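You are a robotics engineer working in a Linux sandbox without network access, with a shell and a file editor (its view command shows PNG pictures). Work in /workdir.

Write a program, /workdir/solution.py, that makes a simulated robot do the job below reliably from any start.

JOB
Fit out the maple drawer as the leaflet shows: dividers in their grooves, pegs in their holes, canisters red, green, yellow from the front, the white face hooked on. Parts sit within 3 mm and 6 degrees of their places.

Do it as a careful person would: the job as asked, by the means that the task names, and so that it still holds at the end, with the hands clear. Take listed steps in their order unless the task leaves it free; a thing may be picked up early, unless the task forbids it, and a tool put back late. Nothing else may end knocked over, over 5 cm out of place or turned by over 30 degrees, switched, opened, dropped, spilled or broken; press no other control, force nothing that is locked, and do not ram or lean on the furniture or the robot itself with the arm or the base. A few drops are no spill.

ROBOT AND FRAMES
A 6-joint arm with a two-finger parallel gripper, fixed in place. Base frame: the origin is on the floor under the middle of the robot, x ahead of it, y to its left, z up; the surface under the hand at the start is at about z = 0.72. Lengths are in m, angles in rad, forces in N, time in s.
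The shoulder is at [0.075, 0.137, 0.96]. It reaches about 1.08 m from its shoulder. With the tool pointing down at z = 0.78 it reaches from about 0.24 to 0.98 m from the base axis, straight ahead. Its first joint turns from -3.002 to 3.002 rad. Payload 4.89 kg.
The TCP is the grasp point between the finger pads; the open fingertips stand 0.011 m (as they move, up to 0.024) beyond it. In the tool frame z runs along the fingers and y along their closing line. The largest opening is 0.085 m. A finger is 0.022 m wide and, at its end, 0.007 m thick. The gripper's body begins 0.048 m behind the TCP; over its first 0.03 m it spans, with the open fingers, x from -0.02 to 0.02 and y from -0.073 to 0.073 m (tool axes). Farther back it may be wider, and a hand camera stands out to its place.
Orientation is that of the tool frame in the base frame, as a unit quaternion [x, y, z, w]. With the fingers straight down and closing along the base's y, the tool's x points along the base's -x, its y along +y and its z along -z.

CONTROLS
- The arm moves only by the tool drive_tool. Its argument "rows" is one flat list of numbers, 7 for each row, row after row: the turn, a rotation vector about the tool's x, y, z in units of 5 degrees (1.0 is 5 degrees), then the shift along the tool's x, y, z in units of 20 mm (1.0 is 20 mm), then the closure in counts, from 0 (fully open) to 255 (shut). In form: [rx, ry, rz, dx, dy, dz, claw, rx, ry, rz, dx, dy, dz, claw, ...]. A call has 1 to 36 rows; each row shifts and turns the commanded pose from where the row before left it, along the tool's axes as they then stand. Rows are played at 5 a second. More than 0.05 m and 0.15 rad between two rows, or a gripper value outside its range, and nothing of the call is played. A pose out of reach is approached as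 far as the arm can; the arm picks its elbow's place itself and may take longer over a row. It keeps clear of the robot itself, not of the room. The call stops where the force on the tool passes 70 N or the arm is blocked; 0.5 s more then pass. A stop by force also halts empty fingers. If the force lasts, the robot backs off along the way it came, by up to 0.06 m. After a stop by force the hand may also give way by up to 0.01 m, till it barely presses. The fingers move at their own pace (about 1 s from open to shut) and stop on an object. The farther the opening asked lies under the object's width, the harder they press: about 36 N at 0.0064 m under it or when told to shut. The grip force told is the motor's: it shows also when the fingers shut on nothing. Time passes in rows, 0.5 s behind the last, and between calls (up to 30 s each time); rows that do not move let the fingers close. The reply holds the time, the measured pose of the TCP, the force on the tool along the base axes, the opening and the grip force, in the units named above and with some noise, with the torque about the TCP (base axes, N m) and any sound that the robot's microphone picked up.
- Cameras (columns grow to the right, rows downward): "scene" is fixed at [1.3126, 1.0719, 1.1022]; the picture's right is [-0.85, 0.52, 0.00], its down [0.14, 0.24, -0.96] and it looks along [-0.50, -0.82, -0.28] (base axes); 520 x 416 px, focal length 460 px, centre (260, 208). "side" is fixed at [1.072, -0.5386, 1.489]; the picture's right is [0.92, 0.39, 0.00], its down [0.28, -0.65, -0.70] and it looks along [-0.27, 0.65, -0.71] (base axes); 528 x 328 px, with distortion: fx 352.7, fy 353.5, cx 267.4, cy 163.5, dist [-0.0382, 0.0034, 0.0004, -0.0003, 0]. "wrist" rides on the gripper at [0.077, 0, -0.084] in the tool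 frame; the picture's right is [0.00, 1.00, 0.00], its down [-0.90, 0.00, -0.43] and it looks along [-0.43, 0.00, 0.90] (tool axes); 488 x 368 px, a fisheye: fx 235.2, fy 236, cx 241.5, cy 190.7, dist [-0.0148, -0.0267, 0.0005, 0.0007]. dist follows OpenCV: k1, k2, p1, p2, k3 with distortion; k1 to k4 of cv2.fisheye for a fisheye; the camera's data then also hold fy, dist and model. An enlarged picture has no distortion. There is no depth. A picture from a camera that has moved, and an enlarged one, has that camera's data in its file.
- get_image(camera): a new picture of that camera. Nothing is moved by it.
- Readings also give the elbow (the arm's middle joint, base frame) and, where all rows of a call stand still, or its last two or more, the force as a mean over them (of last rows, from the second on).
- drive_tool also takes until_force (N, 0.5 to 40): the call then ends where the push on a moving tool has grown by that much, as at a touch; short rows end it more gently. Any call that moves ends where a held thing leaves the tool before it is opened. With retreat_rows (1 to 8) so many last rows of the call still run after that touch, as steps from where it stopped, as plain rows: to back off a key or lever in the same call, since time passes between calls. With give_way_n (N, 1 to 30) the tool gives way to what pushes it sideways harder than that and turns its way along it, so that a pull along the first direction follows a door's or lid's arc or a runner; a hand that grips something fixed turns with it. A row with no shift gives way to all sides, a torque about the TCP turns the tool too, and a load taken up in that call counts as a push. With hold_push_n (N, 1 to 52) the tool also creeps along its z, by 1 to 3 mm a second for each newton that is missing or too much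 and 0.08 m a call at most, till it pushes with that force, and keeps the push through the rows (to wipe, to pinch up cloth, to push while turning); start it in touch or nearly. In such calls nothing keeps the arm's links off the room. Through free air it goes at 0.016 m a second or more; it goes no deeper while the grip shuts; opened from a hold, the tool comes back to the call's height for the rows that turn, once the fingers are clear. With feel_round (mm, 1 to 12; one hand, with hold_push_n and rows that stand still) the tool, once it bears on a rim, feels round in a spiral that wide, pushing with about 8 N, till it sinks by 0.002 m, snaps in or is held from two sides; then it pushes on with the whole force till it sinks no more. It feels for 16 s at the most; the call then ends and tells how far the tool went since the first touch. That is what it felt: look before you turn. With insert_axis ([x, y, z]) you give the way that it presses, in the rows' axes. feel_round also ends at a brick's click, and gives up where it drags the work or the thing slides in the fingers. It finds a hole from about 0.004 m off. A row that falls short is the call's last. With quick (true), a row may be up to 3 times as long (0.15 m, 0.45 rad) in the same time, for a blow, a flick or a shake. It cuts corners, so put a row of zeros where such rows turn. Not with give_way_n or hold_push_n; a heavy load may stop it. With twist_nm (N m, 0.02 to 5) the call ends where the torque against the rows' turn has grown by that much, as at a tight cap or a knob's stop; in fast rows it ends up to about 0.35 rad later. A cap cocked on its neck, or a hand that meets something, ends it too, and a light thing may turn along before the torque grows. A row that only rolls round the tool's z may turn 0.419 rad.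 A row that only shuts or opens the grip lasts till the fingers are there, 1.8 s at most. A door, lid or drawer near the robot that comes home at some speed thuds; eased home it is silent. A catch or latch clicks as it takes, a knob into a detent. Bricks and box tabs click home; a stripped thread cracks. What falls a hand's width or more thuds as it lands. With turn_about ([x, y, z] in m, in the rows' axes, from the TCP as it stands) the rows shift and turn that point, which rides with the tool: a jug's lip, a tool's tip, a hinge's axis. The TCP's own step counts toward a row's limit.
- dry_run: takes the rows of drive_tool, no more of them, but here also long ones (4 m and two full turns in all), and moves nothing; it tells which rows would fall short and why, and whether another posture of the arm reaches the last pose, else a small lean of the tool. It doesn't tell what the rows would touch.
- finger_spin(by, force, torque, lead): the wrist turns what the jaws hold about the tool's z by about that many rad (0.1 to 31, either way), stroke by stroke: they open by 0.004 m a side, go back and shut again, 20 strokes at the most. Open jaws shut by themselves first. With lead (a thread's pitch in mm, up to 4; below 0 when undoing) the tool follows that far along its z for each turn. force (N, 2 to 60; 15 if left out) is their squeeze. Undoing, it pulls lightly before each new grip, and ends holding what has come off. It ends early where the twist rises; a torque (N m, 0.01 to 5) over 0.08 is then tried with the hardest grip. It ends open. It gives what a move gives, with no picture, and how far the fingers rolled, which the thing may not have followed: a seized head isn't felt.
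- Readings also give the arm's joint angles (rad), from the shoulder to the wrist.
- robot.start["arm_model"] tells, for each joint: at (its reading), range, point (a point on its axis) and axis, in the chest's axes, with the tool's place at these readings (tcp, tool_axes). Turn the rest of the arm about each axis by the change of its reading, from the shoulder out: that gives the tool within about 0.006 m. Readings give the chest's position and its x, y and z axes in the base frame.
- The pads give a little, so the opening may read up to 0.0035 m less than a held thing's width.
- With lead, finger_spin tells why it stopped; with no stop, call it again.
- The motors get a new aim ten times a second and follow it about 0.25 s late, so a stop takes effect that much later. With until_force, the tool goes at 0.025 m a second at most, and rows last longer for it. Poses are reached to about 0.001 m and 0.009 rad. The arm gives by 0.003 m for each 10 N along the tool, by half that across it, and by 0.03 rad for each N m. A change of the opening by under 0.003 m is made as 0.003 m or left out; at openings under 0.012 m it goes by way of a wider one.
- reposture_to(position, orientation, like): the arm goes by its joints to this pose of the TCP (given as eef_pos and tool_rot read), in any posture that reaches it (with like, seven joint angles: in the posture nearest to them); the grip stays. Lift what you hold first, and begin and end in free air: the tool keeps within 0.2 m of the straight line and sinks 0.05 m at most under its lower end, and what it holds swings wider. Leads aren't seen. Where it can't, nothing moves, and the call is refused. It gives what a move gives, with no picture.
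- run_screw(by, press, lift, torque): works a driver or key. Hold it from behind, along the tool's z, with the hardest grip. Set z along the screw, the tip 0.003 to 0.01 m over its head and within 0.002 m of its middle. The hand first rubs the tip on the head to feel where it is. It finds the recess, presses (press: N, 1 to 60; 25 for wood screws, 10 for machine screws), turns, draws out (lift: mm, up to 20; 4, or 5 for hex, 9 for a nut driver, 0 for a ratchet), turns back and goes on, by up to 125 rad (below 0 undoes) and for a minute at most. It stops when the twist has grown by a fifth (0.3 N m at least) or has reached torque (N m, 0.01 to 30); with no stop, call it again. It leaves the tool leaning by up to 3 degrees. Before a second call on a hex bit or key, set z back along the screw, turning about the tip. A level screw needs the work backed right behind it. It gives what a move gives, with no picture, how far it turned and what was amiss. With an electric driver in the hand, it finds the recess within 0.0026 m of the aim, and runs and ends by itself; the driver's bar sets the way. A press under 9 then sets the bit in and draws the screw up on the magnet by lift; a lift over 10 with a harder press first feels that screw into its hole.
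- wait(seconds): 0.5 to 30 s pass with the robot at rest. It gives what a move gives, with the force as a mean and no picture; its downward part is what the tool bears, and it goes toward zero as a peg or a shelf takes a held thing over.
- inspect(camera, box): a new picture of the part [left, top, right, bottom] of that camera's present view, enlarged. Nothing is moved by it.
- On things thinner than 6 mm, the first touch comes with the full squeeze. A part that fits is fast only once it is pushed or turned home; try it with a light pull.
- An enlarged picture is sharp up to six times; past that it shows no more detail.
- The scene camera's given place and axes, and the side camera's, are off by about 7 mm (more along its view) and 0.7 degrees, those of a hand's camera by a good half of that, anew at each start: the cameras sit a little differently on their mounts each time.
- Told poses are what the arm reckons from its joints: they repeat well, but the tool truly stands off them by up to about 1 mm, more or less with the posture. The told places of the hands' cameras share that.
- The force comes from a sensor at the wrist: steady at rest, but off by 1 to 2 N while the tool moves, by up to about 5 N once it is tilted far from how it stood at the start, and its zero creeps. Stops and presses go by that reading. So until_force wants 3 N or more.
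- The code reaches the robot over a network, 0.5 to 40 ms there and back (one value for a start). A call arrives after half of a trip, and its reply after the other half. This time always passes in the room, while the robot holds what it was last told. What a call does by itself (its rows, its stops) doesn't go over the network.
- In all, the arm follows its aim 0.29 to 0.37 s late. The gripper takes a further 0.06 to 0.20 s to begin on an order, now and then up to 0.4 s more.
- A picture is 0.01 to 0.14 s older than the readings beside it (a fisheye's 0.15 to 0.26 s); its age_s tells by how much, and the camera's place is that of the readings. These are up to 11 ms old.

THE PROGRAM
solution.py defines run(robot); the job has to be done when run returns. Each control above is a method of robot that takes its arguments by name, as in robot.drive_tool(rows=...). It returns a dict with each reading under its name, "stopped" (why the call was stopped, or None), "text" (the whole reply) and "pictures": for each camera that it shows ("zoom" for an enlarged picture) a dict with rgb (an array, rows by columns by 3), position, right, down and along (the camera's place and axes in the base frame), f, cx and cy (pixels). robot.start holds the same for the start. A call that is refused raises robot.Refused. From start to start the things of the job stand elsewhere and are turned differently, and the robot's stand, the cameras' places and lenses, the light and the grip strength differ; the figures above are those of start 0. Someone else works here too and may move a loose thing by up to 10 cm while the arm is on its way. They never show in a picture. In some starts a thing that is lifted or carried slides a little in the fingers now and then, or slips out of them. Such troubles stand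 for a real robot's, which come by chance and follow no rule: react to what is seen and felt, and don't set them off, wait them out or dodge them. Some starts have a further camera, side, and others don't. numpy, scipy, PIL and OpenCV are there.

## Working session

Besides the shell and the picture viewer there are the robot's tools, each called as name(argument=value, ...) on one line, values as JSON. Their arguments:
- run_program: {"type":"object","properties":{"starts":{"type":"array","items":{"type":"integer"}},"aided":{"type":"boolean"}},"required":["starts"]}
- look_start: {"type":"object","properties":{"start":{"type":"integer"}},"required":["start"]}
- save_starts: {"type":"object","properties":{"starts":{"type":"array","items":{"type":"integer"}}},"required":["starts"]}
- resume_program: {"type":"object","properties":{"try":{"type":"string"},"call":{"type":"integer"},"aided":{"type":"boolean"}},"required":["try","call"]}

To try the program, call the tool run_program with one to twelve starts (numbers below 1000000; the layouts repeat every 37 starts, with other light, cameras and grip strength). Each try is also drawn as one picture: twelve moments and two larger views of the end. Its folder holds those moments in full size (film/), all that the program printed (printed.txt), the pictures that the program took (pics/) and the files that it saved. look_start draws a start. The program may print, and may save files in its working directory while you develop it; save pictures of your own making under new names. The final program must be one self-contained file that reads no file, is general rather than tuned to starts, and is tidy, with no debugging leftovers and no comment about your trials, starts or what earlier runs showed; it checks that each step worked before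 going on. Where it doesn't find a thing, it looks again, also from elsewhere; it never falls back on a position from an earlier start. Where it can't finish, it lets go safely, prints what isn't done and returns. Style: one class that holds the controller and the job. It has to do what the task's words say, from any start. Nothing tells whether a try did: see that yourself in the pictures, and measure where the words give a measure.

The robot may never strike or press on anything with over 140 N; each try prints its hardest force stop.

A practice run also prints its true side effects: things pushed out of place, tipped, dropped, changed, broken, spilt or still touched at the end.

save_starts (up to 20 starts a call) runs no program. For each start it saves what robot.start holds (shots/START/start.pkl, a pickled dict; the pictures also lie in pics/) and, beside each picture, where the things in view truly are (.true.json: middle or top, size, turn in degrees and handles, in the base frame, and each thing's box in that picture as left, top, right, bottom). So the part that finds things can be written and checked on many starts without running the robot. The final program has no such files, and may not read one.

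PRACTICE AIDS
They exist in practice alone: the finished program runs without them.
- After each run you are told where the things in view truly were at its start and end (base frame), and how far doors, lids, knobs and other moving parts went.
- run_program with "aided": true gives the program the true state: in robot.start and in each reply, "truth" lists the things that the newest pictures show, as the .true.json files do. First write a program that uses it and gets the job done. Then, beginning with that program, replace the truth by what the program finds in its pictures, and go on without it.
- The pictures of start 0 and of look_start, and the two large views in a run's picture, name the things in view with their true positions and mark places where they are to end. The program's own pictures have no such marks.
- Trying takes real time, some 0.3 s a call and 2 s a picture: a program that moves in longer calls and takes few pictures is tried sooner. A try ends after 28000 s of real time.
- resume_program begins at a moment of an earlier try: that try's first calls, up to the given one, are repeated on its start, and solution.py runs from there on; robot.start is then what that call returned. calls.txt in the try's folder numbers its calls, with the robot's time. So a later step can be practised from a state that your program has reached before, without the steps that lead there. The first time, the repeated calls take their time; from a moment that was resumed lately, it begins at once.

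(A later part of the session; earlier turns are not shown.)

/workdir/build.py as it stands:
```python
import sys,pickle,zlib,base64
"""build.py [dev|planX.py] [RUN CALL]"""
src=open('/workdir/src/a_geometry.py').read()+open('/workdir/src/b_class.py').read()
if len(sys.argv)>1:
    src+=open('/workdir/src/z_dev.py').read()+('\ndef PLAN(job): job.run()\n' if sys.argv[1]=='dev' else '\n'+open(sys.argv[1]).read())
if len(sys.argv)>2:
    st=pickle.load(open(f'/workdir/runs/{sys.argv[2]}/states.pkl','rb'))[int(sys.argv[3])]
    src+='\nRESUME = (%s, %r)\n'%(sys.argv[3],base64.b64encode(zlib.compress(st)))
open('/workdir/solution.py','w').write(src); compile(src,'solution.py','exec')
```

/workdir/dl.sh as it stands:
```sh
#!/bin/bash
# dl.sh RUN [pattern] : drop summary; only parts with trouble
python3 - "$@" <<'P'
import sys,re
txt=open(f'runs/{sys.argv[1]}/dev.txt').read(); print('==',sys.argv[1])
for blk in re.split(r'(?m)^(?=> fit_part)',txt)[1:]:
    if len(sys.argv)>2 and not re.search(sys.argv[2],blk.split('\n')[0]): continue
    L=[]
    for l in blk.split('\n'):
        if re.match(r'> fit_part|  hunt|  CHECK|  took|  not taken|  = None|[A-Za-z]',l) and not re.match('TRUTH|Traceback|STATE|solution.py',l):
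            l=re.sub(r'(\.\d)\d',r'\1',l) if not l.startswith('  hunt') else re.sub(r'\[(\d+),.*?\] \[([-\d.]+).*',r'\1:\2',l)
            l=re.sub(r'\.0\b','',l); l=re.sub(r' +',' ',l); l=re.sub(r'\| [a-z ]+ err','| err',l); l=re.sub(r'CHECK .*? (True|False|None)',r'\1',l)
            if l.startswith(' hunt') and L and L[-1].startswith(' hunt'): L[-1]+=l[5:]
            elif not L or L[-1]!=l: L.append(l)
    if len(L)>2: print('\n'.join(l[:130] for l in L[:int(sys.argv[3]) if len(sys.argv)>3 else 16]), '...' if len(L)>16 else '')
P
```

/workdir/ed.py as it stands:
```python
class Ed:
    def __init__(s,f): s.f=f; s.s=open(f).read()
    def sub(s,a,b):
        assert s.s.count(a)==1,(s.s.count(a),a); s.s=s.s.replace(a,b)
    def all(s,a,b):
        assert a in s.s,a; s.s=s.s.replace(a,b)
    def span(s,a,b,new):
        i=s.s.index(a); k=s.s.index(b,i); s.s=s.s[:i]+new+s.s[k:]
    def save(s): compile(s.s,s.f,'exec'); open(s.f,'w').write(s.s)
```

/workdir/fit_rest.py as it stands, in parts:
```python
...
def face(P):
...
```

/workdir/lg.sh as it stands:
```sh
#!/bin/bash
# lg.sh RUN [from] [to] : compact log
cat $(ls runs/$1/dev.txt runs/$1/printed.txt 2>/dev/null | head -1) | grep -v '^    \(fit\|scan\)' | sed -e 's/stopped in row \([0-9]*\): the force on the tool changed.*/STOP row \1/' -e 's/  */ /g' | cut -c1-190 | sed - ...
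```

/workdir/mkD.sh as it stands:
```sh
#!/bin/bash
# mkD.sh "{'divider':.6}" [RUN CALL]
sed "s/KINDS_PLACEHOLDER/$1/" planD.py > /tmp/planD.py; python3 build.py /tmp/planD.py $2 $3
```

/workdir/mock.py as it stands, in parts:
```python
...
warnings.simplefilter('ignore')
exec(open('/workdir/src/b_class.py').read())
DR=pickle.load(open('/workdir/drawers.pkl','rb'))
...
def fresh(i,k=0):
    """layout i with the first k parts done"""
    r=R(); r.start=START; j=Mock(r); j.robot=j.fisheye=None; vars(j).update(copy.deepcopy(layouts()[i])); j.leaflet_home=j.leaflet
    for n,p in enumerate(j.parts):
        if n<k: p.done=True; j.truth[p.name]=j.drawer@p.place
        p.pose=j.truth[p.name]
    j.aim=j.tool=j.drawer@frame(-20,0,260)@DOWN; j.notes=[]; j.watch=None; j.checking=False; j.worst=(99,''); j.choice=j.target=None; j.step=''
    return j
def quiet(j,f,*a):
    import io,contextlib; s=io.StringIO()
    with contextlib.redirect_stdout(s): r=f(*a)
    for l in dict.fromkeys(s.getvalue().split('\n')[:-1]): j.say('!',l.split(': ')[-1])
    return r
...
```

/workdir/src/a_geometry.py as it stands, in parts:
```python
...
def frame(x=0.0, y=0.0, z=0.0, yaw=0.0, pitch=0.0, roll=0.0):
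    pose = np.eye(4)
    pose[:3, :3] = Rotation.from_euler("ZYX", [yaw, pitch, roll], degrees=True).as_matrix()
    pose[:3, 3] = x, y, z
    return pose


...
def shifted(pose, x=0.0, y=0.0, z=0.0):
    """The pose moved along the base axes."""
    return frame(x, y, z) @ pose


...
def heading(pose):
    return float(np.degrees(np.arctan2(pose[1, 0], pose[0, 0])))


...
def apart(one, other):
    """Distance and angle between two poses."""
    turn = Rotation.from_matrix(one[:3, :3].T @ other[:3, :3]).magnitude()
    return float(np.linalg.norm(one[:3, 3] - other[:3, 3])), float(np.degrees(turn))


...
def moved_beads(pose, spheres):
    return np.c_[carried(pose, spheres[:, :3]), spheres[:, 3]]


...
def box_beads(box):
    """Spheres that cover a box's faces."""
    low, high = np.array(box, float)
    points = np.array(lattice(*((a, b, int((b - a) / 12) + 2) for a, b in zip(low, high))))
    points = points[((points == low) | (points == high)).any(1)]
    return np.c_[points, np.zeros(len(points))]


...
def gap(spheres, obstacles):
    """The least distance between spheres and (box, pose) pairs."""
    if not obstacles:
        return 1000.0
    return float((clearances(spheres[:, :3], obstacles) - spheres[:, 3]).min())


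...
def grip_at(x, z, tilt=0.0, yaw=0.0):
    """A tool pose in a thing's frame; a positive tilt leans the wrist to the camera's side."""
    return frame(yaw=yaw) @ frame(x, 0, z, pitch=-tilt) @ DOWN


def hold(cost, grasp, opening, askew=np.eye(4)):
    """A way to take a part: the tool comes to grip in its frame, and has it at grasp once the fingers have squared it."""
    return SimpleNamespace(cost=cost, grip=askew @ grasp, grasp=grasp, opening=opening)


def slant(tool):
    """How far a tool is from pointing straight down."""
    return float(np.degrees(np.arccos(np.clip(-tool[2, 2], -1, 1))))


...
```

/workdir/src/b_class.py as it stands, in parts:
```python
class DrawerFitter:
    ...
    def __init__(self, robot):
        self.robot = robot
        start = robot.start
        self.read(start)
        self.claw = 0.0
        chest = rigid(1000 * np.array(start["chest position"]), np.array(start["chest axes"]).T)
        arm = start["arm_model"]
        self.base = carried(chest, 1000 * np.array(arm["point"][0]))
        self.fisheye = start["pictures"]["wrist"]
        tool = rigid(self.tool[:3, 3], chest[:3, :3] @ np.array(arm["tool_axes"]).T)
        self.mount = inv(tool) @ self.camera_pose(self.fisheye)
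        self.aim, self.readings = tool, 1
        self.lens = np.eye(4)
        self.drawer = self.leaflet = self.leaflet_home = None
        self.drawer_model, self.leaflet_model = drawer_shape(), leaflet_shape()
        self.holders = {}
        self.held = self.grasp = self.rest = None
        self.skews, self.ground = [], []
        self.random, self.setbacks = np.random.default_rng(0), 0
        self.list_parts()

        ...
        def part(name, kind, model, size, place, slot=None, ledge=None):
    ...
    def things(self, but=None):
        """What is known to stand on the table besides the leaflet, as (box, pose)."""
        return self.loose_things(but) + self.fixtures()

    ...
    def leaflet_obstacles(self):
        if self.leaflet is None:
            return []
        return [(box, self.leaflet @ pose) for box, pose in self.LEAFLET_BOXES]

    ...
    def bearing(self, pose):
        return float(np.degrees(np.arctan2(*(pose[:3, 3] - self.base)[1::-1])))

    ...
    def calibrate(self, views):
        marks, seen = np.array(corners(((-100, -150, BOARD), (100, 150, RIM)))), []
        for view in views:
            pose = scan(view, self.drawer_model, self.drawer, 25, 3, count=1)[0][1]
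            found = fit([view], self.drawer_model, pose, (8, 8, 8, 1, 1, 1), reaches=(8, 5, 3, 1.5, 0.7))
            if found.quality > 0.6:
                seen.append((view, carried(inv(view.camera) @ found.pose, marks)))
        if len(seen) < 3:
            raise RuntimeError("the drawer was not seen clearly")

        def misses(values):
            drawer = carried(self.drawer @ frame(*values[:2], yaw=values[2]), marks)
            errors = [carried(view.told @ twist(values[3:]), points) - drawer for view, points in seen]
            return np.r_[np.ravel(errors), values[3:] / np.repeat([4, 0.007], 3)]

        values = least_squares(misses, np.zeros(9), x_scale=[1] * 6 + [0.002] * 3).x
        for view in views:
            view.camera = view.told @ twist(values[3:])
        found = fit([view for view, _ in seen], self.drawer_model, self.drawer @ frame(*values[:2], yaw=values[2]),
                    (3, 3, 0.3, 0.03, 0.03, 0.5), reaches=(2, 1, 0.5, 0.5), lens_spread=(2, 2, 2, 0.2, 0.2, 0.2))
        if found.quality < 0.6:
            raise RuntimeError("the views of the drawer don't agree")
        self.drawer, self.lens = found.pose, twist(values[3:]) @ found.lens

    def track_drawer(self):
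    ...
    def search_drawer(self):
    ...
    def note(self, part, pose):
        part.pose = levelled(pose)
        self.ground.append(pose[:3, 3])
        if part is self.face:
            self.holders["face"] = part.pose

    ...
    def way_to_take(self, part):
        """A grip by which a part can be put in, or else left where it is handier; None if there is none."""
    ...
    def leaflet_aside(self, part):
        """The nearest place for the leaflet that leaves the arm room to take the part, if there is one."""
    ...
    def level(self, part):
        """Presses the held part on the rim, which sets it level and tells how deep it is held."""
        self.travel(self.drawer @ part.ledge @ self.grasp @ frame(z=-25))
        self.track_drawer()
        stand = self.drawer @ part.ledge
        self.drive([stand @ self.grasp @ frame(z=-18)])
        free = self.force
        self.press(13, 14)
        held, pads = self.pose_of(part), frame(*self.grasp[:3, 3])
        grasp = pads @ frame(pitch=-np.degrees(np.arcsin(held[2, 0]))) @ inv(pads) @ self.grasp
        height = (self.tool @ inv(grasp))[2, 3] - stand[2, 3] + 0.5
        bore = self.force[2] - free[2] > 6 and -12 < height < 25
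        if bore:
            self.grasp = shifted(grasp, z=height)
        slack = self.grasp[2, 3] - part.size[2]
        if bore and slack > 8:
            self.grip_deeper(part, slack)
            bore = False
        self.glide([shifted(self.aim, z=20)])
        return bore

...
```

```bash
cd /workdir && grep -n -B3 "search_drawer" runs/025_start51/dev.txt | cut -c1-170 | head -40
```

```text
251-> level back short divider t178
252-  #122 t182.4 18r [711.3  22.9 863.7] F [0.67, -0.11, -0.22] T [0.02, 0.02, 0.02] w7.9 
253-    fit maple [123] q0.58 (816.14 130.31 719.83|-0.08 0.01 0.00) d (-0.74 0.30 0.00|-0.37 0.00 0.00)
254:> search_drawer t182
--
263-> level back short divider t187
264-  #127 t191.3 15r [710.6  23.1 863.2] F [0.41, -0.34, -0.01] T [0.02, 0.06, 0.02] w7.9 
265-    fit maple [128] q0.59 (816.02 130.16 719.83|-0.13 0.00 0.00) d (-0.58 0.54 0.00|-0.15 0.00 0.00)
266:> search_drawer t191
--
275-> level back short divider t196
276-  #132 t200.3 15r [710.1  22.6 862.8] F [0.6, -0.34, -0.35] T [0.0, 0.03, 0.02] w7.9 
277-    fit maple [133] q0.58 (816.38 130.48 719.83|-0.08 0.00 0.00) d (-0.02 0.97 0.00|-0.09 0.00 0.00)
278:> search_drawer t200
--
564-> sight peg 6 t410
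565-    fit walnut [280] q0.50 (756.01 252.20 811.63|0.06 0.18 0.01) d (0.76 -0.27 -0.76|0.00 0.33 0.02)
566-    fit maple [281] q0.58 (817.45 130.56 719.83|0.16 0.00 -0.00) d (0.63 1.05 0.00|-0.03 0.00 0.00)
567:> search_drawer t410
--
577-> sight peg 6 t416
578-    fit walnut [286] q0.53 (754.36 253.04 812.04|0.19 -0.07 0.07) d (-0.08 0.06 0.17|0.00 -0.01 0.01)
579-    fit maple [287] q0.55 (817.62 130.44 719.83|0.17 0.00 0.00) d (1.21 0.65 0.00|0.16 0.00 0.00)
580:> search_drawer t416
```

```bash
cd /workdir && for f in runs/0{19,20,21,24,25}*/; do g=$(ls $f/dev.txt $f/printed.txt 2>/dev/null | head -1); grep -E "^> check_place|^  = " $g | grep -A1 "^> check_place" | grep -v -- "^--" | paste - - | awk -v f=$(basename $f) '{for(i=1;i<=NF;i++) if($i=="=") v=$(i+1); if (v=="None" || v+0>8) print f, $0}' | cut -c1-130; done; ./dl.sh 025_start44 | cut -c1-150
```

```text
019_start2 > check_place second plain divider t504	  = None q0.37 (0.33 -3.66 -0.02|-0.10 0.00 0.00)
019_start2 > check_place second plain divider t513	  = None q0.03 (0.46 -0.19 -0.01|0.76 0.00 -0.00)
019_start2 > check_place second plain divider t521	  = None q0.04 (-0.10 1.42 -0.09|1.16 0.01 -0.00)
019_start2 > check_place second plain divider t529	  = None q0.03 (0.63 0.19 -0.05|-0.14 0.00 -0.00)
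019_start2 > check_place second plain divider t536	  = None q0.03 (-0.35 0.77 -0.06|0.23 0.00 0.00)
019_start5 > check_place green canister t338	  = None q0.02 (0.09 0.29 0.02|8.07 -0.00 0.00)
020_start16 > check_place white face t557	  = 19.308482066795275 q1.00 (0.04 -0.08 0.19|-0.05 -0.00 -0.00)
021_start30 > check_place yellow canister t429	  = None q0.39 (-0.08 -1.57 1.01|-0.22 0.01 0.01)
021_start30 > check_place yellow canister t435	  = None q0.38 (-0.34 -1.70 0.73|-0.27 0.01 0.00)
021_start30 > check_place yellow canister t441	  = None q0.38 (-0.52 -1.67 0.82|0.05 0.01 0.01)
021_start30 > check_place yellow canister t448	  = None q0.39 (-0.21 -1.48 0.86|-0.06 0.02 0.01)
021_start30 > check_place yellow canister t454	  = None q0.39 (-0.23 -1.57 0.77|-0.25 0.01 0.01)
021_start30 > check_place yellow canister t460	  = None q0.39 (-0.21 -0.87 0.51|0.20 0.01 -0.00)
021_start30 > check_place yellow canister t467	  = None q0.38 (-0.26 -0.80 0.68|0.42 0.02 0.01)
021_start30 > check_place yellow canister t473	  = None q0.33 (-0.42 -0.66 0.88|-1.01 -0.02 0.01)
024_start38 > check_place yellow canister t470	  = None q0.02 (-1.09 -4.17 -0.02|-1.62 0.00 -0.00)
024_start39 > check_place green canister t434	  = None q0.14 (-1.67 -0.56 -0.00|-4.46 -0.00 0.00)
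024_start41 > check_place yellow canister t441	  = 10.900702945003339 q0.41 (6.16 -1.55 0.24|-0.72 0.00 -0.00)
024_start64 > check_place green canister t370	  = None q0.01 (-0.09 2.91 0.00|0.38 -0.00 -0.00)
025_start46 > check_place green canister t376	  = None q0.01 (0.74 -1.34 -0.00|-3.18 0.00 0.00)
025_start47 > check_place yellow canister t397	  = 8.01232747672789 q0.31 (-0.09 -3.38 0.54|-3.78 0.03 -0.00)
025_start51 > check_place yellow canister t502	  = 10.865949313359867 q0.26 (0.54 -1.16 0.51|4.88 0.02 0.00)
== 025_start44
> fit_part first plain divider t60
 took cost 0 open 20 slant 0 grip (0 0 41|0 0 0) rest False
first plain divider: the first plain divider did not go in
 took cost 3 open 20 slant 0 grip (0 0 41|0 0 0) rest False 
> fit_part second plain divider t154
 took cost 0 open 20 slant 0 grip (0 0 41|0 0 0) rest False
second plain divider: the second plain divider slipped out of the fingers
 hunt 116:0.23 124:0.27
 took cost 7 open 20 slant 22 grip (0 0 41|0 0 0) rest False 
> fit_part red canister t445
 took cost 1 open 72 slant 0 grip (0 0 68.5|0 0 0) rest False
red canister: the red canister slipped out of the fingers
 hunt 306:0.73 314:0.78
 took cost 1 open 72 slant 1 grip (0 0 68.5|0 0 0) rest False 
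> fit_part white face t570
 took cost 0 open 40 slant 0 grip (0 0 90|0 0 0) rest False
The drawer is fitted out. 
```

```bash
cd /workdir && for r in 47 51; do awk '/fit_part yellow/,/put_in yellow/' runs/025_start$r/dev.txt | cut -c1-150 | grep -v "^  #" | head -32; done
```

```text
> fit_part yellow canister t376
> take yellow canister t376
> check_place yellow canister t380
    scan yellow 260 [0.86] (974.87 438.56 719.99|-92.84 0.00 0.00)
    fit yellow [260] q0.78 (974.27 440.67 720.46|-94.59 -0.00 0.01) d (-2.08 -0.70 0.47|-1.75 -0.00 0.01)
    fit yellow [260] q0.79 (974.27 440.67 720.46|-94.60 -0.00 0.01) d (0.44 -0.56 0.47|0.08 -0.00 0.01)
  = 0.8517003042791841 q0.79 (0.44 -0.56 0.47|0.08 -0.00 0.01)
  took cost 49 open 85 slant 35 grip (2.47 -7.61 59.00|108.00 -35.00 0.00) rest (0.00 0.00 0.00|0.00 0.00 0.00)
> set_down yellow canister t386
> let_go yellow canister t390
  left (814.58 458.17 720.00|-76.49 0.00 0.00)
> take yellow canister t393
> check_place yellow canister t397
    scan yellow 270 [0.8] (823.33 459.42 720.00|98.67 0.00 0.00)
    fit yellow [270] q0.92 (822.44 459.54 720.77|99.76 -0.03 0.01) d (0.25 0.86 0.77|1.09 -0.03 0.01)
    fit yellow [270] q0.31 (817.89 458.87 720.54|99.73 0.03 -0.00) d (-0.09 -3.38 0.54|-3.78 0.03 -0.00)
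  = 8.01232747672789 q0.31 (-0.09 -3.38 0.54|-3.78 0.03 -0.00)
  not taken cost 3 open 72 slant 0 grip (0.00 0.00 68.50|0.00 0.00 0.00) rest False
> take yellow canister t397
> check_place yellow canister t398
    scan yellow 272 [0.81] (822.44 458.29 720.77|99.76 0.00 0.00)
    fit yellow [272] q0.92 (822.30 459.14 720.80|99.82 -0.04 -0.01) d (0.86 -0.01 0.03|0.06 -0.04 -0.01)
    fit yellow [272] q0.92 (822.30 459.15 720.80|99.82 -0.07 0.00) d (-0.36 0.21 0.03|0.06 -0.04 -0.00)
  = 0.41780121722044644 q0.92 (-0.36 0.21 0.03|0.06 -0.04 -0.00)
  took cost 3 open 72 slant 0 grip (0.00 0.00 68.50|0.00 0.00 0.00) rest False
> put_in yellow canister t405
> fit_part yellow canister t480
> take yellow canister t480
> check_place yellow canister t484
    scan yellow 335 [0.66] (944.56 526.78 719.86|-30.71 0.00 0.00)
    fit yellow [335] q0.73 (945.12 526.61 720.28|-29.31 0.02 -0.00) d (0.56 0.14 0.42|1.40 0.02 -0.00)
    fit yellow [335] q0.72 (945.12 526.61 720.28|-29.30 0.02 0.00) d (1.17 -0.97 0.42|-0.44 0.02 0.00)
  = 1.5748085205493683 q0.72 (1.17 -0.97 0.42|-0.44 0.02 0.00)
  took cost 71 open 85 slant 43 grip (-3.25 -7.31 65.00|66.00 -43.00 -0.00) rest (0.00 0.00 0.00|0.00 0.00 0.00)
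> set_down yellow canister t490
> let_go yellow canister t495
  left (771.92 522.89 720.00|-53.21 0.00 0.00)
> take yellow canister t498
> check_place yellow canister t502
    scan yellow 345 [0.88] (780.67 530.39 720.00|-49.05 0.00 0.00)
    fit yellow [345] q0.90 (780.24 529.85 720.70|-48.31 -0.02 -0.01) d (0.13 -0.68 0.70|0.74 -0.02 -0.01)
    fit yellow [345] q0.26 (771.31 521.76 720.51|-48.32 0.02 0.00) d (0.54 -1.16 0.51|4.88 0.02 0.00)
  = 10.865949313359867 q0.26 (0.54 -1.16 0.51|4.88 0.02 0.00)
  not taken cost 3 open 72 slant 0 grip (0.00 0.00 68.50|0.00 0.00 0.00) rest False
> take yellow canister t502
> check_place yellow canister t503
    scan yellow 347 [0.88] (780.24 531.10 720.70|-46.47 0.00 0.00)
    fit yellow [347] q0.90 (780.17 530.28 721.07|-48.35 -0.02 -0.01) d (0.55 -0.61 0.37|-1.89 -0.02 -0.01)
    fit yellow [347] q0.90 (780.17 530.27 721.07|-48.34 -0.03 -0.02) d (-0.36 0.23 0.37|-0.04 -0.01 -0.01)
  = 0.5715396805241281 q0.90 (-0.36 0.23 0.37|-0.04 -0.01 -0.01)
  took cost 3 open 72 slant 0 grip (0.00 0.00 68.50|0.00 0.00 0.00) rest False
> put_in yellow canister t509
```

```bash
cd /workdir && export OMP_NUM_THREADS=1 OPENBLAS_NUM_THREADS=1 && cat > /tmp/e.py <<'E'
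import sys; sys.path.insert(0,'/workdir')
from ed import Ed
e=Ed('/workdir/src/b_class.py')
e.sub('''        if found.quality < 0.6:
            self.search_drawer()
            raise RuntimeError("the drawer was not where it had been")
''','''        if found.quality < self.clarity:
            before = self.drawer
            self.search_drawer()
            if apart(before, self.drawer)[0] < 2:
                self.clarity = found.quality - 0.08
            raise RuntimeError("the drawer had to be looked for again")
''')
e.sub('''        self.lens = np.eye(4)
''','''        self.lens, self.clarity = np.eye(4), 0.58
''')
e.sub("-12 < height < 25","-12 < height < 30")
e.save()
E
python3 /tmp/e.py; cat > moved.py <<'E'
from mock import *
from multiprocessing import Pool
def prep(seed):
    rnd=np.random.default_rng(seed); i=int(rnd.integers(37)); k=11+int(rnd.choice(3,p=(.2,.3,.5))); j=fresh(i,k); p=j.parts[k]
    for _ in range(100):
        a,d=rnd.uniform(0,2*np.pi),rnd.uniform(40,100); P=shifted(p.pose,d*np.cos(a),d*np.sin(a))@frame(yaw=rnd.uniform(-20,20))
        if gap(moved_beads(P,box_beads(p.body)),j.things(but=p)+j.leaflet_obstacles())>12 and P[0,3]<1020 and P[1,3]<670: break
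    p.trail=[p.pose]; j.truth[p.name]=P; j.note(p,P); return j,p,i,P
def trial(seed):
    j,p,i,P=prep(seed); j.checking=True; t=time.process_time(); ok=quiet(j,j.fit_part,p)
    return seed,ok,i,p.name,np.round(P[:2,3]),round(heading(P)),round(np.hypot(*(P[:2,3]-j.base[:2]))),j.worst,j.notes,time.process_time()-t
if __name__=='__main__':
    with Pool(2) as P:
        res=[]
        for r in P.imap_unordered(trial,[int(a) for a in sys.argv[1:]] or range(150)):
            res.append(r)
            if not r[1] or r[7][0]<-3 or sys.argv[1:]: print(*r[:7],'%.0f'%r[7][0],'|'.join(r[8])[:150],'%.0fs'%r[9],flush=True)
    print(sum(r[1] for r in res),len(res),'max r ok',max(r[6] for r in res if r[1]))
E
timeout 570 python3 moved.py
```

```text
23 False 1 yellow canister [947. 656.] -81 1104 99 ! there is no way to grip the yellow canister 1s
39 False 36 yellow canister [955. 659.] -19 1112 99 ! there is no way to grip the yellow canister 1s
49 False 1 yellow canister [1001.  629.] -67 1133 99 ! there is no way to grip the yellow canister 1s
53 False 27 yellow canister [935. 645.] 6 1087 99 ! there is no way to grip the yellow canister 1s
62 False 16 yellow canister [952. 532.] 3 1038 99 ! there is no way to grip the yellow canister 1s
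63 False 16 yellow canister [964. 654.] -17 1116 99 ! there is no way to grip the yellow canister 1s
69 False 1 yellow canister [971. 559.] -88 1069 99 ! there is no way to grip the yellow canister 1s
89 False 31 yellow canister [913. 621.] 45 1056 99 ! there is no way to grip the yellow canister 1s
91 False 27 yellow canister [896. 614.] 30 1037 99 ! there is no way to grip the yellow canister 1s
95 False 16 yellow canister [950. 650.] -9 1102 99 ! there is no way to grip the yellow canister 1s
102 False 16 yellow canister [967. 536.] 2 1053 99 ! there is no way to grip the yellow canister 1s
105 False 10 yellow canister [1000.  530.] 87 1079 99 ! there is no way to grip the yellow canister 1s
116 False 8 yellow canister [1014.  555.] 116 1104 99 ! there is no way to grip the yellow canister 1s
139 False 16 yellow canister [969. 623.] 13 1102 99 ! there is no way to grip the yellow canister 1s
141 False 14 yellow canister [995. 529.] -27 1074 99 ! there is no way to grip the yellow canister 1s
135 150 max r ok 1075
```

```bash
cd /workdir && export OMP_NUM_THREADS=1 OPENBLAS_NUM_THREADS=1 && cat > /tmp/a.py <<'E'
import sys; sys.path.insert(0,'/workdir')
from moved import *
def pinches(self, part, pose):
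    away = self.bearing(pose) - heading(pose)
    return [hold(abs(askew) + inset + turn / 9 + 2 * rise,
                 grip_at(-inset, part.size[2] - 9 + rise, tilt, side) @ frame(yaw=turn), 85, frame(yaw=askew))
            for side, askew in product((0, 90), range(-24, 25, 6))
            if np.cos(np.radians(side + askew - away)) > 0.5
            for tilt, inset, turn, rise in product((15, 25, 35, 39, 43, 47, 51, 56,61,66,71), (0, 8, 15,21), (0, 180), (0, 6))]
for seed in (23,39,53,62,63,69,89,91,95,102,105,116,139,141):
    j,p,i,P=prep(seed); out=[]
    for more in (0,1):
        if more: j.pinches=partial(pinches,j)
        for noleaf,noface in ((0,0),(1,0),(0,1),(1,1)):
            L,F,H=j.leaflet,j.face.pose,dict(j.holders)
            if noleaf: j.leaflet=shifted(L,z=2000)
            if noface: j.face.pose=shifted(F,z=2000)
            c=j.way_to_take(p); out.append('--' if c is None else '%.0f'%slant(c.pose@c.grip))
            j.leaflet,j.face.pose,j.holders=L,F,H
    print(seed,i,np.round(P[:2,3]),round(heading(P)-j.bearing(P)),round(np.hypot(*(P[:2,3]-j.base[:2]))),out, j.leaflet_aside(p) is not None)
E
python3 /tmp/a.py
```

```text
23 1 [947. 656.] -117 1104 ['--', '--', '--', '--', '--', '--', '--', '--'] False
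39 36 [955. 659.] -55 1112 ['--', '--', '--', '--', '--', '--', '--', '--'] False
53 27 [935. 645.] -31 1087 ['--', '--', '--', '--', '--', '--', '--', '51'] False
62 16 [952. 532.] -28 1038 ['--', '--', '--', '43', '--', '--', '39', '43'] False
63 16 [964. 654.] -53 1116 ['--', '--', '--', '--', '--', '--', '--', '--'] False
69 1 [971. 559.] -119 1069 ['--', '--', '--', '47', '--', '--', '--', '47'] False
89 31 [913. 621.] 9 1056 ['--', '--', '--', '43', '--', '--', '--', '43'] False
91 27 [896. 614.] -7 1037 ['--', '--', '43', '35', '--', '--', '39', '35'] False
95 16 [950. 650.] -45 1102 ['--', '--', '--', '--', '--', '--', '--', '--'] False
102 16 [967. 536.] -28 1053 ['--', '--', '--', '47', '--', '--', '--', '47'] False
105 10 [1000.  530.] 57 1079 ['--', '--', '--', '51', '--', '47', '--', '51'] True
116 8 [1014.  555.] 86 1104 ['--', '--', '--', '--', '--', '--', '--', '--'] False
139 16 [969. 623.] -21 1102 ['--', '--', '--', '--', '--', '--', '--', '--'] False
141 14 [995. 529.] -57 1074 ['--', '--', '--', '51', '--', '--', '--', '51'] False
```

```bash
cd /workdir && ./mkD.sh "{'divider':.6,'peg':.3,'canister':.8,'face':.7}"
```

```text
(no output)
```

run_program(starts=[43,45,47,49,52,54], aided=true)

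```text
start 43: the program ran to its end; ended at 1188 s after 676 calls; force stops 0; side effects: none; picture: runs/026_start43/film.png
truly, at the start (base frame, m): long notched divider middle [0.863, -0.187, 0.748], turned 82.0 degrees; long plain divider middle [0.868, -0.147, 0.748], turned 82.0 degrees; long plain divider middle [0.857, -0.226, 0.748], turned 82.0 degrees; short notched divider middle [0.847, -0.306, 0.748], turned 82.0 degrees; short notched divider middle [0.852, -0.266, 0.748], turned 82.0 degrees; walnut cup peg middle [0.705, -0.246, 0.759], turned 92.0 degrees; walnut cup peg middle [0.657, -0.248, 0.759], turned 92.0 degrees; walnut cup peg middle [0.703, -0.191, 0.759], turned 92.0 degrees; walnut cup peg middle [0.655, -0.193, 0.759], turned 92.0 degrees; walnut cup peg middle [0.701, -0.136, 0.759], turned 92.0 degrees; walnut cup peg middle [0.653, -0.138, 0.759], turned 92.0 degrees; red canister middle [0.821, 0.475, 0.754], turned 113.0 degrees; green canister middle [0.642, 0.423, 0.754], turned -41.0 degrees; yellow canister middle [0.963, 0.402, 0.754], turned 68.0 degrees; white drawer face middle [0.78, 0.309, 0.771], turned 179.0 degrees
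truly, at the end (base frame, m): long notched divider middle [0.814, -0.013, 0.75], turned 90.0 degrees; long plain divider middle [0.815, 0.053, 0.75], turned 90.0 degrees; long plain divider middle [0.815, 0.116, 0.75], turned 90.0 degrees; short notched divider middle [0.848, -0.013, 0.75], turned 180.0 degrees; short notched divider middle [0.78, -0.012, 0.75], turned 180.0 degrees; walnut cup peg middle [0.754, 0.204, 0.763], turned 120.0 degrees; walnut cup peg middle [0.814, 0.149, 0.763], turned -170.0 degrees; walnut cup peg middle [0.753, 0.149, 0.763], turned 120.0 degrees; walnut cup peg middle [0.877, 0.203, 0.763], turned 120.0 degrees; walnut cup peg middle [0.815, 0.202, 0.763], turned 140.0 degrees; walnut cup peg middle [0.876, 0.148, 0.763], turned 121.0 degrees; red canister middle [0.881, 0.085, 0.762], turned 90.0 degrees; green canister middle [0.681, 0.423, 0.746], turned -34.0 degrees; yellow canister middle [0.75, 0.085, 0.762], turned -90.0 degrees; white drawer face middle [0.78, 0.309, 0.771], turned 179.0 degrees; maple drawer box middle [0.815, 0.08, 0.759], turned 90.0 degrees
solution.py:1906: UserWarning: Gimbal lock detected. Setting third angle to zero since it is not possible to uniquely determine all angles.
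  self.take(part, choice)
solution.py:1898: UserWarning: Gimbal lock detected. Setting third angle to zero since it is not possible to uniquely determine all angles.
  self.set_down(held, self.rest)
green canister: the fingers did not shut on the green canister
green canister: the fingers did not shut on the green canister
green canister: the fingers did not shut on the green canister
green canister: the fingers did not shut on the green canister
FAILED green canister
yellow canister: DROPPED

END t1188 real 1778 done xxxxxxxxxxxx-x-

start 45: the program ran to its end; ended at 1537 s after 841 calls; force stops 0; side effects: none; picture: runs/026_start45/film.png
truly, at the start (base frame, m): long notched divider middle [0.82, -0.059, 0.748], turned 96.0 degrees; long plain divider middle [0.815, -0.019, 0.748], turned 96.0 degrees; long plain divider middle [0.824, -0.099, 0.748], turned 96.0 degrees; short notched divider middle [0.833, -0.178, 0.748], turned 96.0 degrees; short notched divider middle [0.828, -0.139, 0.748], turned 96.0 degrees; walnut cup peg middle [0.643, -0.194, 0.759], turned 74.0 degrees; walnut cup peg middle [0.596, -0.181, 0.759], turned 74.0 degrees; walnut cup peg middle [0.658, -0.141, 0.759], turned 74.0 degrees; walnut cup peg middle [0.612, -0.128, 0.759], turned 74.0 degrees; walnut cup peg middle [0.673, -0.088, 0.759], turned 74.0 degrees; walnut cup peg middle [0.627, -0.075, 0.759], turned 74.0 degrees; red canister middle [0.764, 0.604, 0.754], turned 78.0 degrees; green canister middle [0.541, 0.554, 0.754], turned 90.0 degrees; yellow canister middle [0.92, 0.581, 0.754], turned -154.0 degrees; white drawer face middle [0.732, 0.476, 0.771], turned 179.0 degrees; peg block middle [0.635, -0.135, 0.728], turned 74.0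 degrees
truly, at the end (base frame, m): long notched divider middle [0.765, 0.137, 0.75], turned 90.0 degrees; long plain divider middle [0.765, 0.203, 0.75], turned 90.0 degrees; long plain divider middle [0.766, 0.266, 0.75], turned 90.0 degrees; short notched divider middle [0.799, 0.137, 0.75], turned 180.0 degrees; short notched divider middle [0.731, 0.137, 0.75], turned -180.0 degrees; walnut cup peg middle [0.703, 0.353, 0.763], turned 90.0 degrees; walnut cup peg middle [0.765, 0.299, 0.763], turned 90.0 degrees; walnut cup peg middle [0.646, 0.0, 0.728], turned 164.0 degrees; walnut cup peg middle [0.827, 0.353, 0.763], turned 91.0 degrees; walnut cup peg middle [0.766, 0.353, 0.763], turned 144.0 degrees; walnut cup peg middle [0.828, 0.299, 0.763], turned 90.0 degrees; red canister middle [0.831, 0.234, 0.762], turned 90.0 degrees; green canister middle [0.764, 0.234, 0.762], turned -90.0 degrees; yellow canister middle [0.7, 0.235, 0.762], turned 89.0 degrees; white drawer face middle [0.732, 0.476, 0.771], turned 180.0 degrees; maple drawer box middle [0.765, 0.23, 0.759], turned 90.0 degrees
solution.py:1906: UserWarning: Gimbal lock detected. Setting third angle to zero since it is not possible to uniquely determine all angles.
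  self.take(part, choice)
solution.py:1898: UserWarning: Gimbal lock detected. Setting third angle to zero since it is not possible to uniquely determine all angles.
  self.set_down(held, self.rest)
back short divider: DROPPED
peg 4: DROPPED
peg 5: DROPPED
FAILED peg 5
green canister: DROPPED
yellow canister: DROPPED

END t1537 real 2395 done xxxxxxxxx-xxxx-

start 47: the program ran to its end; ended at 1656 s after 855 calls; force stops 0; side effects: none; picture: runs/026_start47/film.png
truly, at the start (base frame, m): long notched divider middle [0.939, -0.17, 0.748], turned 83.0 degrees; long plain divider middle [0.944, -0.131, 0.748], turned 83.0 degrees; long plain divider middle [0.934, -0.21, 0.748], turned 83.0 degrees; short notched divider middle [0.923, -0.289, 0.748], turned 83.0 degrees; short notched divider middle [0.928, -0.25, 0.748], turned 83.0 degrees; walnut cup peg middle [0.766, -0.263, 0.759], turned 79.0 degrees; walnut cup peg middle [0.719, -0.254, 0.759], turned 79.0 degrees; walnut cup peg middle [0.777, -0.21, 0.759], turned 79.0 degrees; walnut cup peg middle [0.73, -0.2, 0.759], turned 79.0 degrees; walnut cup peg middle [0.787, -0.156, 0.759], turned 79.0 degrees; walnut cup peg middle [0.74, -0.146, 0.759], turned 79.0 degrees; red canister middle [0.856, 0.496, 0.754], turned 96.0 degrees; green canister middle [0.688, 0.45, 0.754], turned 83.0 degrees; yellow canister middle [0.975, 0.441, 0.754], turned 175.0 degrees; white drawer face middle [0.841, 0.331, 0.771], turned -173.0 degrees; leaflet middle [0.564, -0.02, 0.853], turned 95.0 degrees
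truly, at the end (base frame, m): long notched divider middle [0.866, -0.013, 0.75], turned 90.0 degrees; long plain divider middle [0.867, 0.053, 0.75], turned 90.0 degrees; long plain divider middle [0.867, 0.117, 0.75], turned 90.0 degrees; short notched divider middle [0.9, -0.013, 0.75], turned -180.0 degrees; short notched divider middle [0.832, -0.013, 0.75], turned -180.0 degrees; walnut cup peg middle [0.804, 0.203, 0.763], turned 109.0 degrees; walnut cup peg middle [0.866, 0.149, 0.763], turned 119.0 degrees; walnut cup peg middle [0.804, 0.149, 0.763], turned 110.0 degrees; walnut cup peg middle [0.927, 0.203, 0.763], turned 89.0 degrees; walnut cup peg middle [0.866, 0.203, 0.763], turned 89.0 degrees; walnut cup peg middle [0.928, 0.149, 0.763], turned 89.0 degrees; red canister middle [0.933, 0.085, 0.762], turned 90.0 degrees; green canister middle [0.867, 0.085, 0.762], turned 90.0 degrees; yellow canister middle [0.802, 0.085, 0.762], turned 90.0 degrees; white drawer face middle [0.841, 0.331, 0.771], turned -173.0 degrees; maple drawer box middle [0.866, 0.08, 0.759], turned 90.0 degrees
solution.py:1906: UserWarning: Gimbal lock detected. Setting third angle to zero since it is not possible to uniquely determine all angles.
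  self.take(part, choice)
solution.py:1898: UserWarning: Gimbal lock detected. Setting third angle to zero since it is not possible to uniquely determine all angles.
  self.set_down(held, self.rest)
peg 6: DROPPED
red canister: DROPPED
green canister: DROPPED
green canister: the fingers did not shut on the green canister
green canister: the fingers did not shut on the green canister
yellow canister: DROPPED

END t1656 real 2399 done xxxxxxxxxxxxxx-

start 49: the program ran to its end; ended at 2026 s after 1062 calls; force stops 0; side effects: td tin2 on the floor; picture: runs/026_start49/film.png
truly, at the start (base frame, m): long notched divider middle [0.805, -0.179, 0.748], turned 84.0 degrees; long plain divider middle [0.81, -0.139, 0.748], turned 84.0 degrees; long plain divider middle [0.801, -0.219, 0.748], turned 84.0 degrees; short notched divider middle [0.792, -0.298, 0.748], turned 84.0 degrees; short notched divider middle [0.796, -0.259, 0.748], turned 84.0 degrees; walnut cup peg middle [0.655, -0.316, 0.759], turned 99.0 degrees; walnut cup peg middle [0.608, -0.323, 0.759], turned 99.0 degrees; walnut cup peg middle [0.647, -0.261, 0.759], turned 99.0 degrees; walnut cup peg middle [0.599, -0.269, 0.759], turned 99.0 degrees; walnut cup peg middle [0.638, -0.207, 0.759], turned 99.0 degrees; walnut cup peg middle [0.591, -0.215, 0.759], turned 99.0 degrees; red canister middle [0.754, 0.471, 0.754], turned -86.0 degrees; green canister middle [0.583, 0.471, 0.754], turned 69.0 degrees; yellow canister middle [0.853, 0.491, 0.754], turned 146.0 degrees; white drawer face middle [0.765, 0.361, 0.771], turned 174.0 degrees; leaflet middle [0.428, 0.079, 0.853], turned 87.0 degrees
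truly, at the end (base frame, m): long notched divider middle [0.766, -0.012, 0.75], turned 90.0 degrees; long plain divider middle [0.766, 0.053, 0.75], turned 90.0 degrees; long plain divider middle [0.765, 0.117, 0.75], turned 90.0 degrees; short notched divider middle [0.801, -0.013, 0.75], turned 180.0 degrees; short notched divider middle [0.732, -0.013, 0.75], turned -180.0 degrees; walnut cup peg middle [0.703, 0.203, 0.763], turned 151.0 degrees; walnut cup peg middle [0.766, 0.149, 0.763], turned 150.0 degrees; walnut cup peg middle [0.704, 0.148, 0.763], turned 146.0 degrees; walnut cup peg middle [0.827, 0.203, 0.763], turned 121.0 degrees; walnut cup peg middle [0.765, 0.202, 0.763], turned 121.0 degrees; walnut cup peg middle [0.827, 0.149, 0.763], turned 121.0 degrees; red canister middle [0.832, 0.085, 0.762], turned -90.0 degrees; green canister middle [0.766, 0.085, 0.762], turned -90.0 degrees; yellow canister middle [0.442, 1.117, 0.034], turned -166.0 degrees; white drawer face middle [0.765, 0.361, 0.771], turned 174.0 degrees; maple drawer box middle [0.766, 0.08, 0.759], turned 90.0 degrees
white face: the yellow canister was not found
white face: the yellow canister was not found
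white face: the yellow canister was not found
white face: the yellow canister was not found
white face: the yellow canister was not found
FAILED white face

END t2026 real 3015 done xxxxxxxxxxxxx--

start 52: the program ran to its end; ended at 1829 s after 916 calls; force stops 0; side effects: td tin2 was dropped, not set down; td tin1 was dropped, not set down; td tin0 was dropped, not set down; picture: runs/026_start52/film.png
truly, at the start (base frame, m): long notched divider middle [0.838, -0.137, 0.748], turned 111.0 degrees; long plain divider middle [0.823, -0.099, 0.748], turned 111.0 degrees; long plain divider middle [0.852, -0.174, 0.748], turned 111.0 degrees; short notched divider middle [0.88, -0.249, 0.748], turned 111.0 degrees; short notched divider middle [0.866, -0.211, 0.748], turned 111.0 degrees; walnut cup peg middle [0.666, -0.206, 0.759], turned 82.0 degrees; walnut cup peg middle [0.619, -0.199, 0.759], turned 82.0 degrees; walnut cup peg middle [0.674, -0.152, 0.759], turned 82.0 degrees; walnut cup peg middle [0.627, -0.145, 0.759], turned 82.0 degrees; walnut cup peg middle [0.682, -0.097, 0.759], turned 82.0 degrees; walnut cup peg middle [0.634, -0.09, 0.759], turned 82.0 degrees; red canister middle [0.761, 0.597, 0.754], turned 84.0 degrees; green canister middle [0.596, 0.568, 0.754], turned 87.0 degrees; yellow canister middle [0.928, 0.586, 0.754], turned 92.0 degrees; white drawer face middle [0.734, 0.44, 0.771], turned 176.0 degrees; white tube bulb middle [0.645, -0.46, 0.775], turned 90.0 degrees
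truly, at the end (base frame, m): long notched divider middle [0.762, 0.087, 0.75], turned 89.0 degrees; long plain divider middle [0.763, 0.153, 0.75], turned 89.0 degrees; long plain divider middle [0.763, 0.216, 0.75], turned 89.0 degrees; short notched divider middle [0.796, 0.086, 0.75], turned 179.0 degrees; short notched divider middle [0.728, 0.088, 0.75], turned 179.0 degrees; walnut cup peg middle [0.702, 0.303, 0.763], turned -117.0 degrees; walnut cup peg middle [0.764, 0.248, 0.763], turned 128.0 degrees; walnut cup peg middle [0.702, 0.248, 0.763], turned 144.0 degrees; walnut cup peg middle [0.826, 0.301, 0.763], turned 119.0 degrees; walnut cup peg middle [0.764, 0.302, 0.763], turned 90.0 degrees; walnut cup peg middle [0.825, 0.248, 0.763], turned 89.0 degrees; red canister middle [0.83, 0.184, 0.762], turned 89.0 degrees; green canister middle [0.763, 0.185, 0.762], turned 89.0 degrees; yellow canister middle [0.696, 0.185, 0.762], turned 90.0 degrees; white drawer face middle [0.759, 0.43, 0.756], turned 161.0 degrees
solution.py:1906: UserWarning: Gimbal lock detected. Setting third angle to zero since it is not possible to uniquely determine all angles.
  self.take(part, choice)
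solution.py:1898: UserWarning: Gimbal lock detected. Setting third angle to zero since it is not possible to uniquely determine all angles.
  self.set_down(held, self.rest)
white face: the white face was not found
white face: the white face was not found
white face: the white face was not found
white face: the white face was not found
white face: the white face was not found
FAILED white face

END t1829 real 2970 done xxxxxxxxxxxxxx-

start 54: the program ran to its end; ended at 2038 s after 1064 calls; force stops 0; side effects: none; picture: runs/026_start54/film.png
truly, at the start (base frame, m): long notched divider middle [0.779, -0.039, 0.748], turned 98.0 degrees; long plain divider middle [0.774, 0.001, 0.748], turned 98.0 degrees; long plain divider middle [0.785, -0.078, 0.748], turned 98.0 degrees; short notched divider middle [0.796, -0.158, 0.748], turned 98.0 degrees; short notched divider middle [0.791, -0.118, 0.748], turned 98.0 degrees; walnut cup peg middle [0.584, -0.165, 0.759], turned 79.0 degrees; walnut cup peg middle [0.536, -0.156, 0.759], turned 79.0 degrees; walnut cup peg middle [0.594, -0.111, 0.759], turned 79.0 degrees; walnut cup peg middle [0.547, -0.102, 0.759], turned 79.0 degrees; walnut cup peg middle [0.604, -0.057, 0.759], turned 79.0 degrees; walnut cup peg middle [0.557, -0.048, 0.759], turned 79.0 degrees; red canister middle [0.729, 0.597, 0.754], turned 54.0 degrees; green canister middle [0.492, 0.615, 0.754], turned -47.0 degrees; yellow canister middle [0.847, 0.542, 0.754], turned 105.0 degrees; white drawer face middle [0.674, 0.447, 0.771], turned -178.0 degrees; leaflet middle [0.376, 0.248, 0.853], turned 88.0 degrees
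truly, at the end (base frame, m): long notched divider middle [0.716, 0.138, 0.75], turned 90.0 degrees; long plain divider middle [0.716, 0.204, 0.75], turned 90.0 degrees; long plain divider middle [0.716, 0.267, 0.75], turned 90.0 degrees; short notched divider middle [0.75, 0.139, 0.75], turned 0.0 degrees; short notched divider middle [0.682, 0.138, 0.75], turned 180.0 degrees; walnut cup peg middle [0.653, 0.353, 0.763], turned 174.0 degrees; walnut cup peg middle [0.715, 0.298, 0.763], turned 119.0 degrees; walnut cup peg middle [0.654, 0.299, 0.763], turned 85.0 degrees; walnut cup peg middle [0.777, 0.352, 0.763], turned 81.0 degrees; walnut cup peg middle [0.715, 0.353, 0.763], turned 87.0 degrees; walnut cup peg middle [0.777, 0.299, 0.763], turned -32.0 degrees; red canister middle [0.782, 0.235, 0.762], turned 90.0 degrees; green canister middle [0.716, 0.234, 0.762], turned -90.0 degrees; yellow canister middle [0.806, 0.588, 0.746], turned 130.0 degrees; white drawer face middle [0.674, 0.447, 0.771], turned -178.0 degrees; drawer front rest middle [0.674, 0.442, 0.733], turned 92.0 degrees
solution.py:1906: UserWarning: Gimbal lock detected. Setting third angle to zero since it is not possible to uniquely determine all angles.
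  self.take(part, choice)
solution.py:1898: UserWarning: Gimbal lock detected. Setting third angle to zero since it is not possible to uniquely determine all angles.
  self.set_down(held, self.rest)
yellow canister: the fingers did not shut on the yellow canister
yellow canister: the fingers did not shut on the yellow canister
yellow canister: the fingers did not shut on the yellow canister
yellow canister: the fingers did not shut on the yellow canister
yellow canister: the fingers did not shut on the yellow canister
FAILED yellow canister

END t2038 real 3129 done xxxxxxxxxxxxx--
```

```bash
cd /workdir && sed -i 's/|  not taken|/|  not taken|  dragged|  left|/' dl.sh && ./dl.sh 026_start43 green 14; ./dl.sh 026_start47 green 20; ./dl.sh 026_start54 yellow 14
```

```text
== 026_start43
> fit_part green canister t681
 = None q0 (0 -2.5 0|0.7 0 0)
 not taken cost 0 open 72 slant 0 grip (0 0 68.5|0 0 0) rest False
 took cost 0 open 72 slant 0 grip (0 0 68.5|0 0 0) rest False
green canister: DROPPED
 hunt 424:0.75 432:0.61
 True rel [-136. 340. 25.] tilt 89 | err [ 0.8 -0.9 -1.1] tilt 90
green canister: the fingers did not shut on the green canister
 hunt 448:0.73 456:0.63
 True rel [-136. 341. 25.] tilt 89 | err [ 0. -1.3 -1.2] tilt 90
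green canister: the fingers did not shut on the green canister
 hunt 472:0.71 480:0.61
 True rel [-135. 341. 25.] tilt 88 | err [ 0.6 -0.9 -0.9] tilt 90
green canister: the fingers did not shut on the green canister ...
== 026_start47
> fit_part green canister t1355
 took cost 0 open 72 slant 0 grip (0 0 68.5|0 0 0) rest False
green canister: DROPPED
 hunt 705:0.5 713:0.64
 True rel [-144. 416. 25.] tilt 88 | err [ 0.7 -1. -0.6] tilt 90
green canister: the fingers did not shut on the green canister
 hunt 729:0.51 737:0.59
 True rel [-144. 416. 25.] tilt 89 | err [ 0.8 0. -1. ] tilt 90
green canister: the fingers did not shut on the green canister
 hunt 753:0.58 761:0.66
 True rel [-144. 416. 25.] tilt 89 | err [ 0.9 0.1 -1.1] tilt 90
 took cost 24 open 82 slant 31 grip (-11 -2.7 34|-30 0 90) rest (-34 0 32|0 90 0)
 left (567.1 384.9 752|77.4 90 0)
 None rel [-291. 339. 32.] tilt 90 | err [-0.4 -0.9 0. ] tilt 90
 took cost 26 open 66 slant 30 grip (-14.1 0 52.6|0 -60 0) rest (0 0 0|0 0 0)
 left (554.5 358.1 720|57.1 0 0)
 None rel [-312. 279. 34.] tilt 0 | err [1.6 1.1 0. ] tilt 0
 took cost 19 open 72 slant 0 grip (0 0 68.5|0 0 0) rest False ...
== 026_start54
> fit_part yellow canister t1760
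 took cost 27 open 72 slant 20 grip (-4.1 0 72.5|0 -20 0) rest False
yellow canister: DROPPED
 hunt 923:0.51 931:0.54
 True rel [ 88. 359. 27.] tilt 90 | err [-0.3 0.5 1.1] tilt 90
yellow canister: the fingers did not shut on the yellow canister
 hunt 947:0.67 955:0.7
 True rel [ 89. 359. 27.] tilt 90 | err [-0.3 -0. 0.9] tilt 90
yellow canister: the fingers did not shut on the yellow canister
 hunt 971:0.7 979:0.71
 True rel [ 90. 359. 27.] tilt 90 | err [ 0. -0.1 0.7] tilt 90
yellow canister: the fingers did not shut on the yellow canister
 hunt 995:0.69 1003:0.76
 True rel [ 90. 358. 27.] tilt 90 | err [-0.7 -0.2 0.7] tilt 90 ...
```

```bash
cd /workdir && ./lg.sh 026_start43 | grep -B9 "did not shut" | cut -c1-170 | head -34;  ./lg.sh 026_start54 | grep -B9 "did not shut on the yel" | cut -c1-170 | head -22
```

```text
> take green canister t730
 #439 t737.0 5r [664.3 428.3 791.8] F [-0.64, -0.77, 1.72] T [0.14, -0.04, 0.16] w78.0 
> check_place green canister t737
 = 0.6206991099836536 q0.65 (0.11 -0.42 0.44|-0.00 -0.11 -0.01)
 #441 t738.1 2r [668.8 427.4 778.3] F [-0.8, -0.7, 1.6] T [0.16, -0.02, 0.18] w78.0 
 #442 t740.0 6r until_force=5 [676.9 422.1 749.5] F [-1.1, -0.7, 1.2] T [0.15, -0.08, 0.19] w78.0 
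 #443 t742.1 1r [676.6 421.8 750.4] F [-1.07, -0.7, 3.2] T [0.1, -0.01, 0.14] w66.3 
 #444 t743.4 1r [676.5 422. 749.4] F [-1.02, -0.7, 1.8] T [0.13, -0.09, 0.18] w78.0 
 #445 t744.4 2r [664.7 429.5 791.3] F [-0.9, -0.6, 1.3] T [0.13, -0.06, 0.16] w78.0 
green canister: the fingers did not shut on the green canister
--
> take green canister t777
 #463 t783.0 5r [665.5 428.7 791.7] F [-0.47, -0.41, 1.39] T [0.09, -0.06, 0.15] w78.0 
> check_place green canister t783
 = 0.6518416632727877 q0.60 (-0.31 0.47 -0.33|0.01 0.41 -0.00)
 #465 t784.1 2r [670.1 427.1 778.4] F [-0.8, -0.4, 1.4] T [0.11, -0.04, 0.16] w78.0 
 #466 t786.0 6r until_force=5 [678.1 421.8 749.7] F [-1.3, -0.6, 1.3] T [0.14, -0.11, 0.19] w78.0 
 #467 t788.1 1r [677.8 422. 750.3] F [-1.06, -0.76, 3.23] T [0.13, -0.01, 0.16] w66.0 
 #468 t789.1 1r [677.7 422.1 749.6] F [-0.82, -0.75, 1.85] T [0.13, -0.03, 0.17] w78.3 
 #469 t790.2 2r [665.5 429.4 791.7] F [-1.0, -0.5, 1.2] T [0.13, -0.1, 0.15] w78.3 
green canister: the fingers did not shut on the green canister
--
> take green canister t822
 #487 t829.0 5r [666. 428.9 791.8] F [-0.56, -0.74, 1.61] T [0.13, -0.07, 0.17] w78.3 
> check_place green canister t829
 = 0.5606455710264281 q0.69 (-0.25 0.41 0.20|0.01 0.37 -0.00)
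 #489 t830.1 2r [670.2 427.6 777.9] F [-1.2, -0.6, 1.5] T [0.14, -0.1, 0.19] w78.3 
 #490 t832.0 6r until_force=5 [678.3 422. 750.3] F [-1.2, -0.2, 1.4] T [0.08, -0.09, 0.17] w78.3 
 #491 t834.1 1r [678.2 422.1 750.8] F [-1.16, -0.66, 3.36] T [0.1, -0.02, 0.17] w65.7 
 #492 t835.2 1r [678.2 422.1 749.8] F [-1.0, -0.59, 2.07] T [0.1, -0.08, 0.18] w78.0 
 #493 t836.3 2r [666. 430.1 791.9] F [-1.0, -0.5, 0.8] T [0.11, -0.11, 0.16] w78.0 
green canister: the fingers did not shut on the green canister
--
> take green canister t868
```

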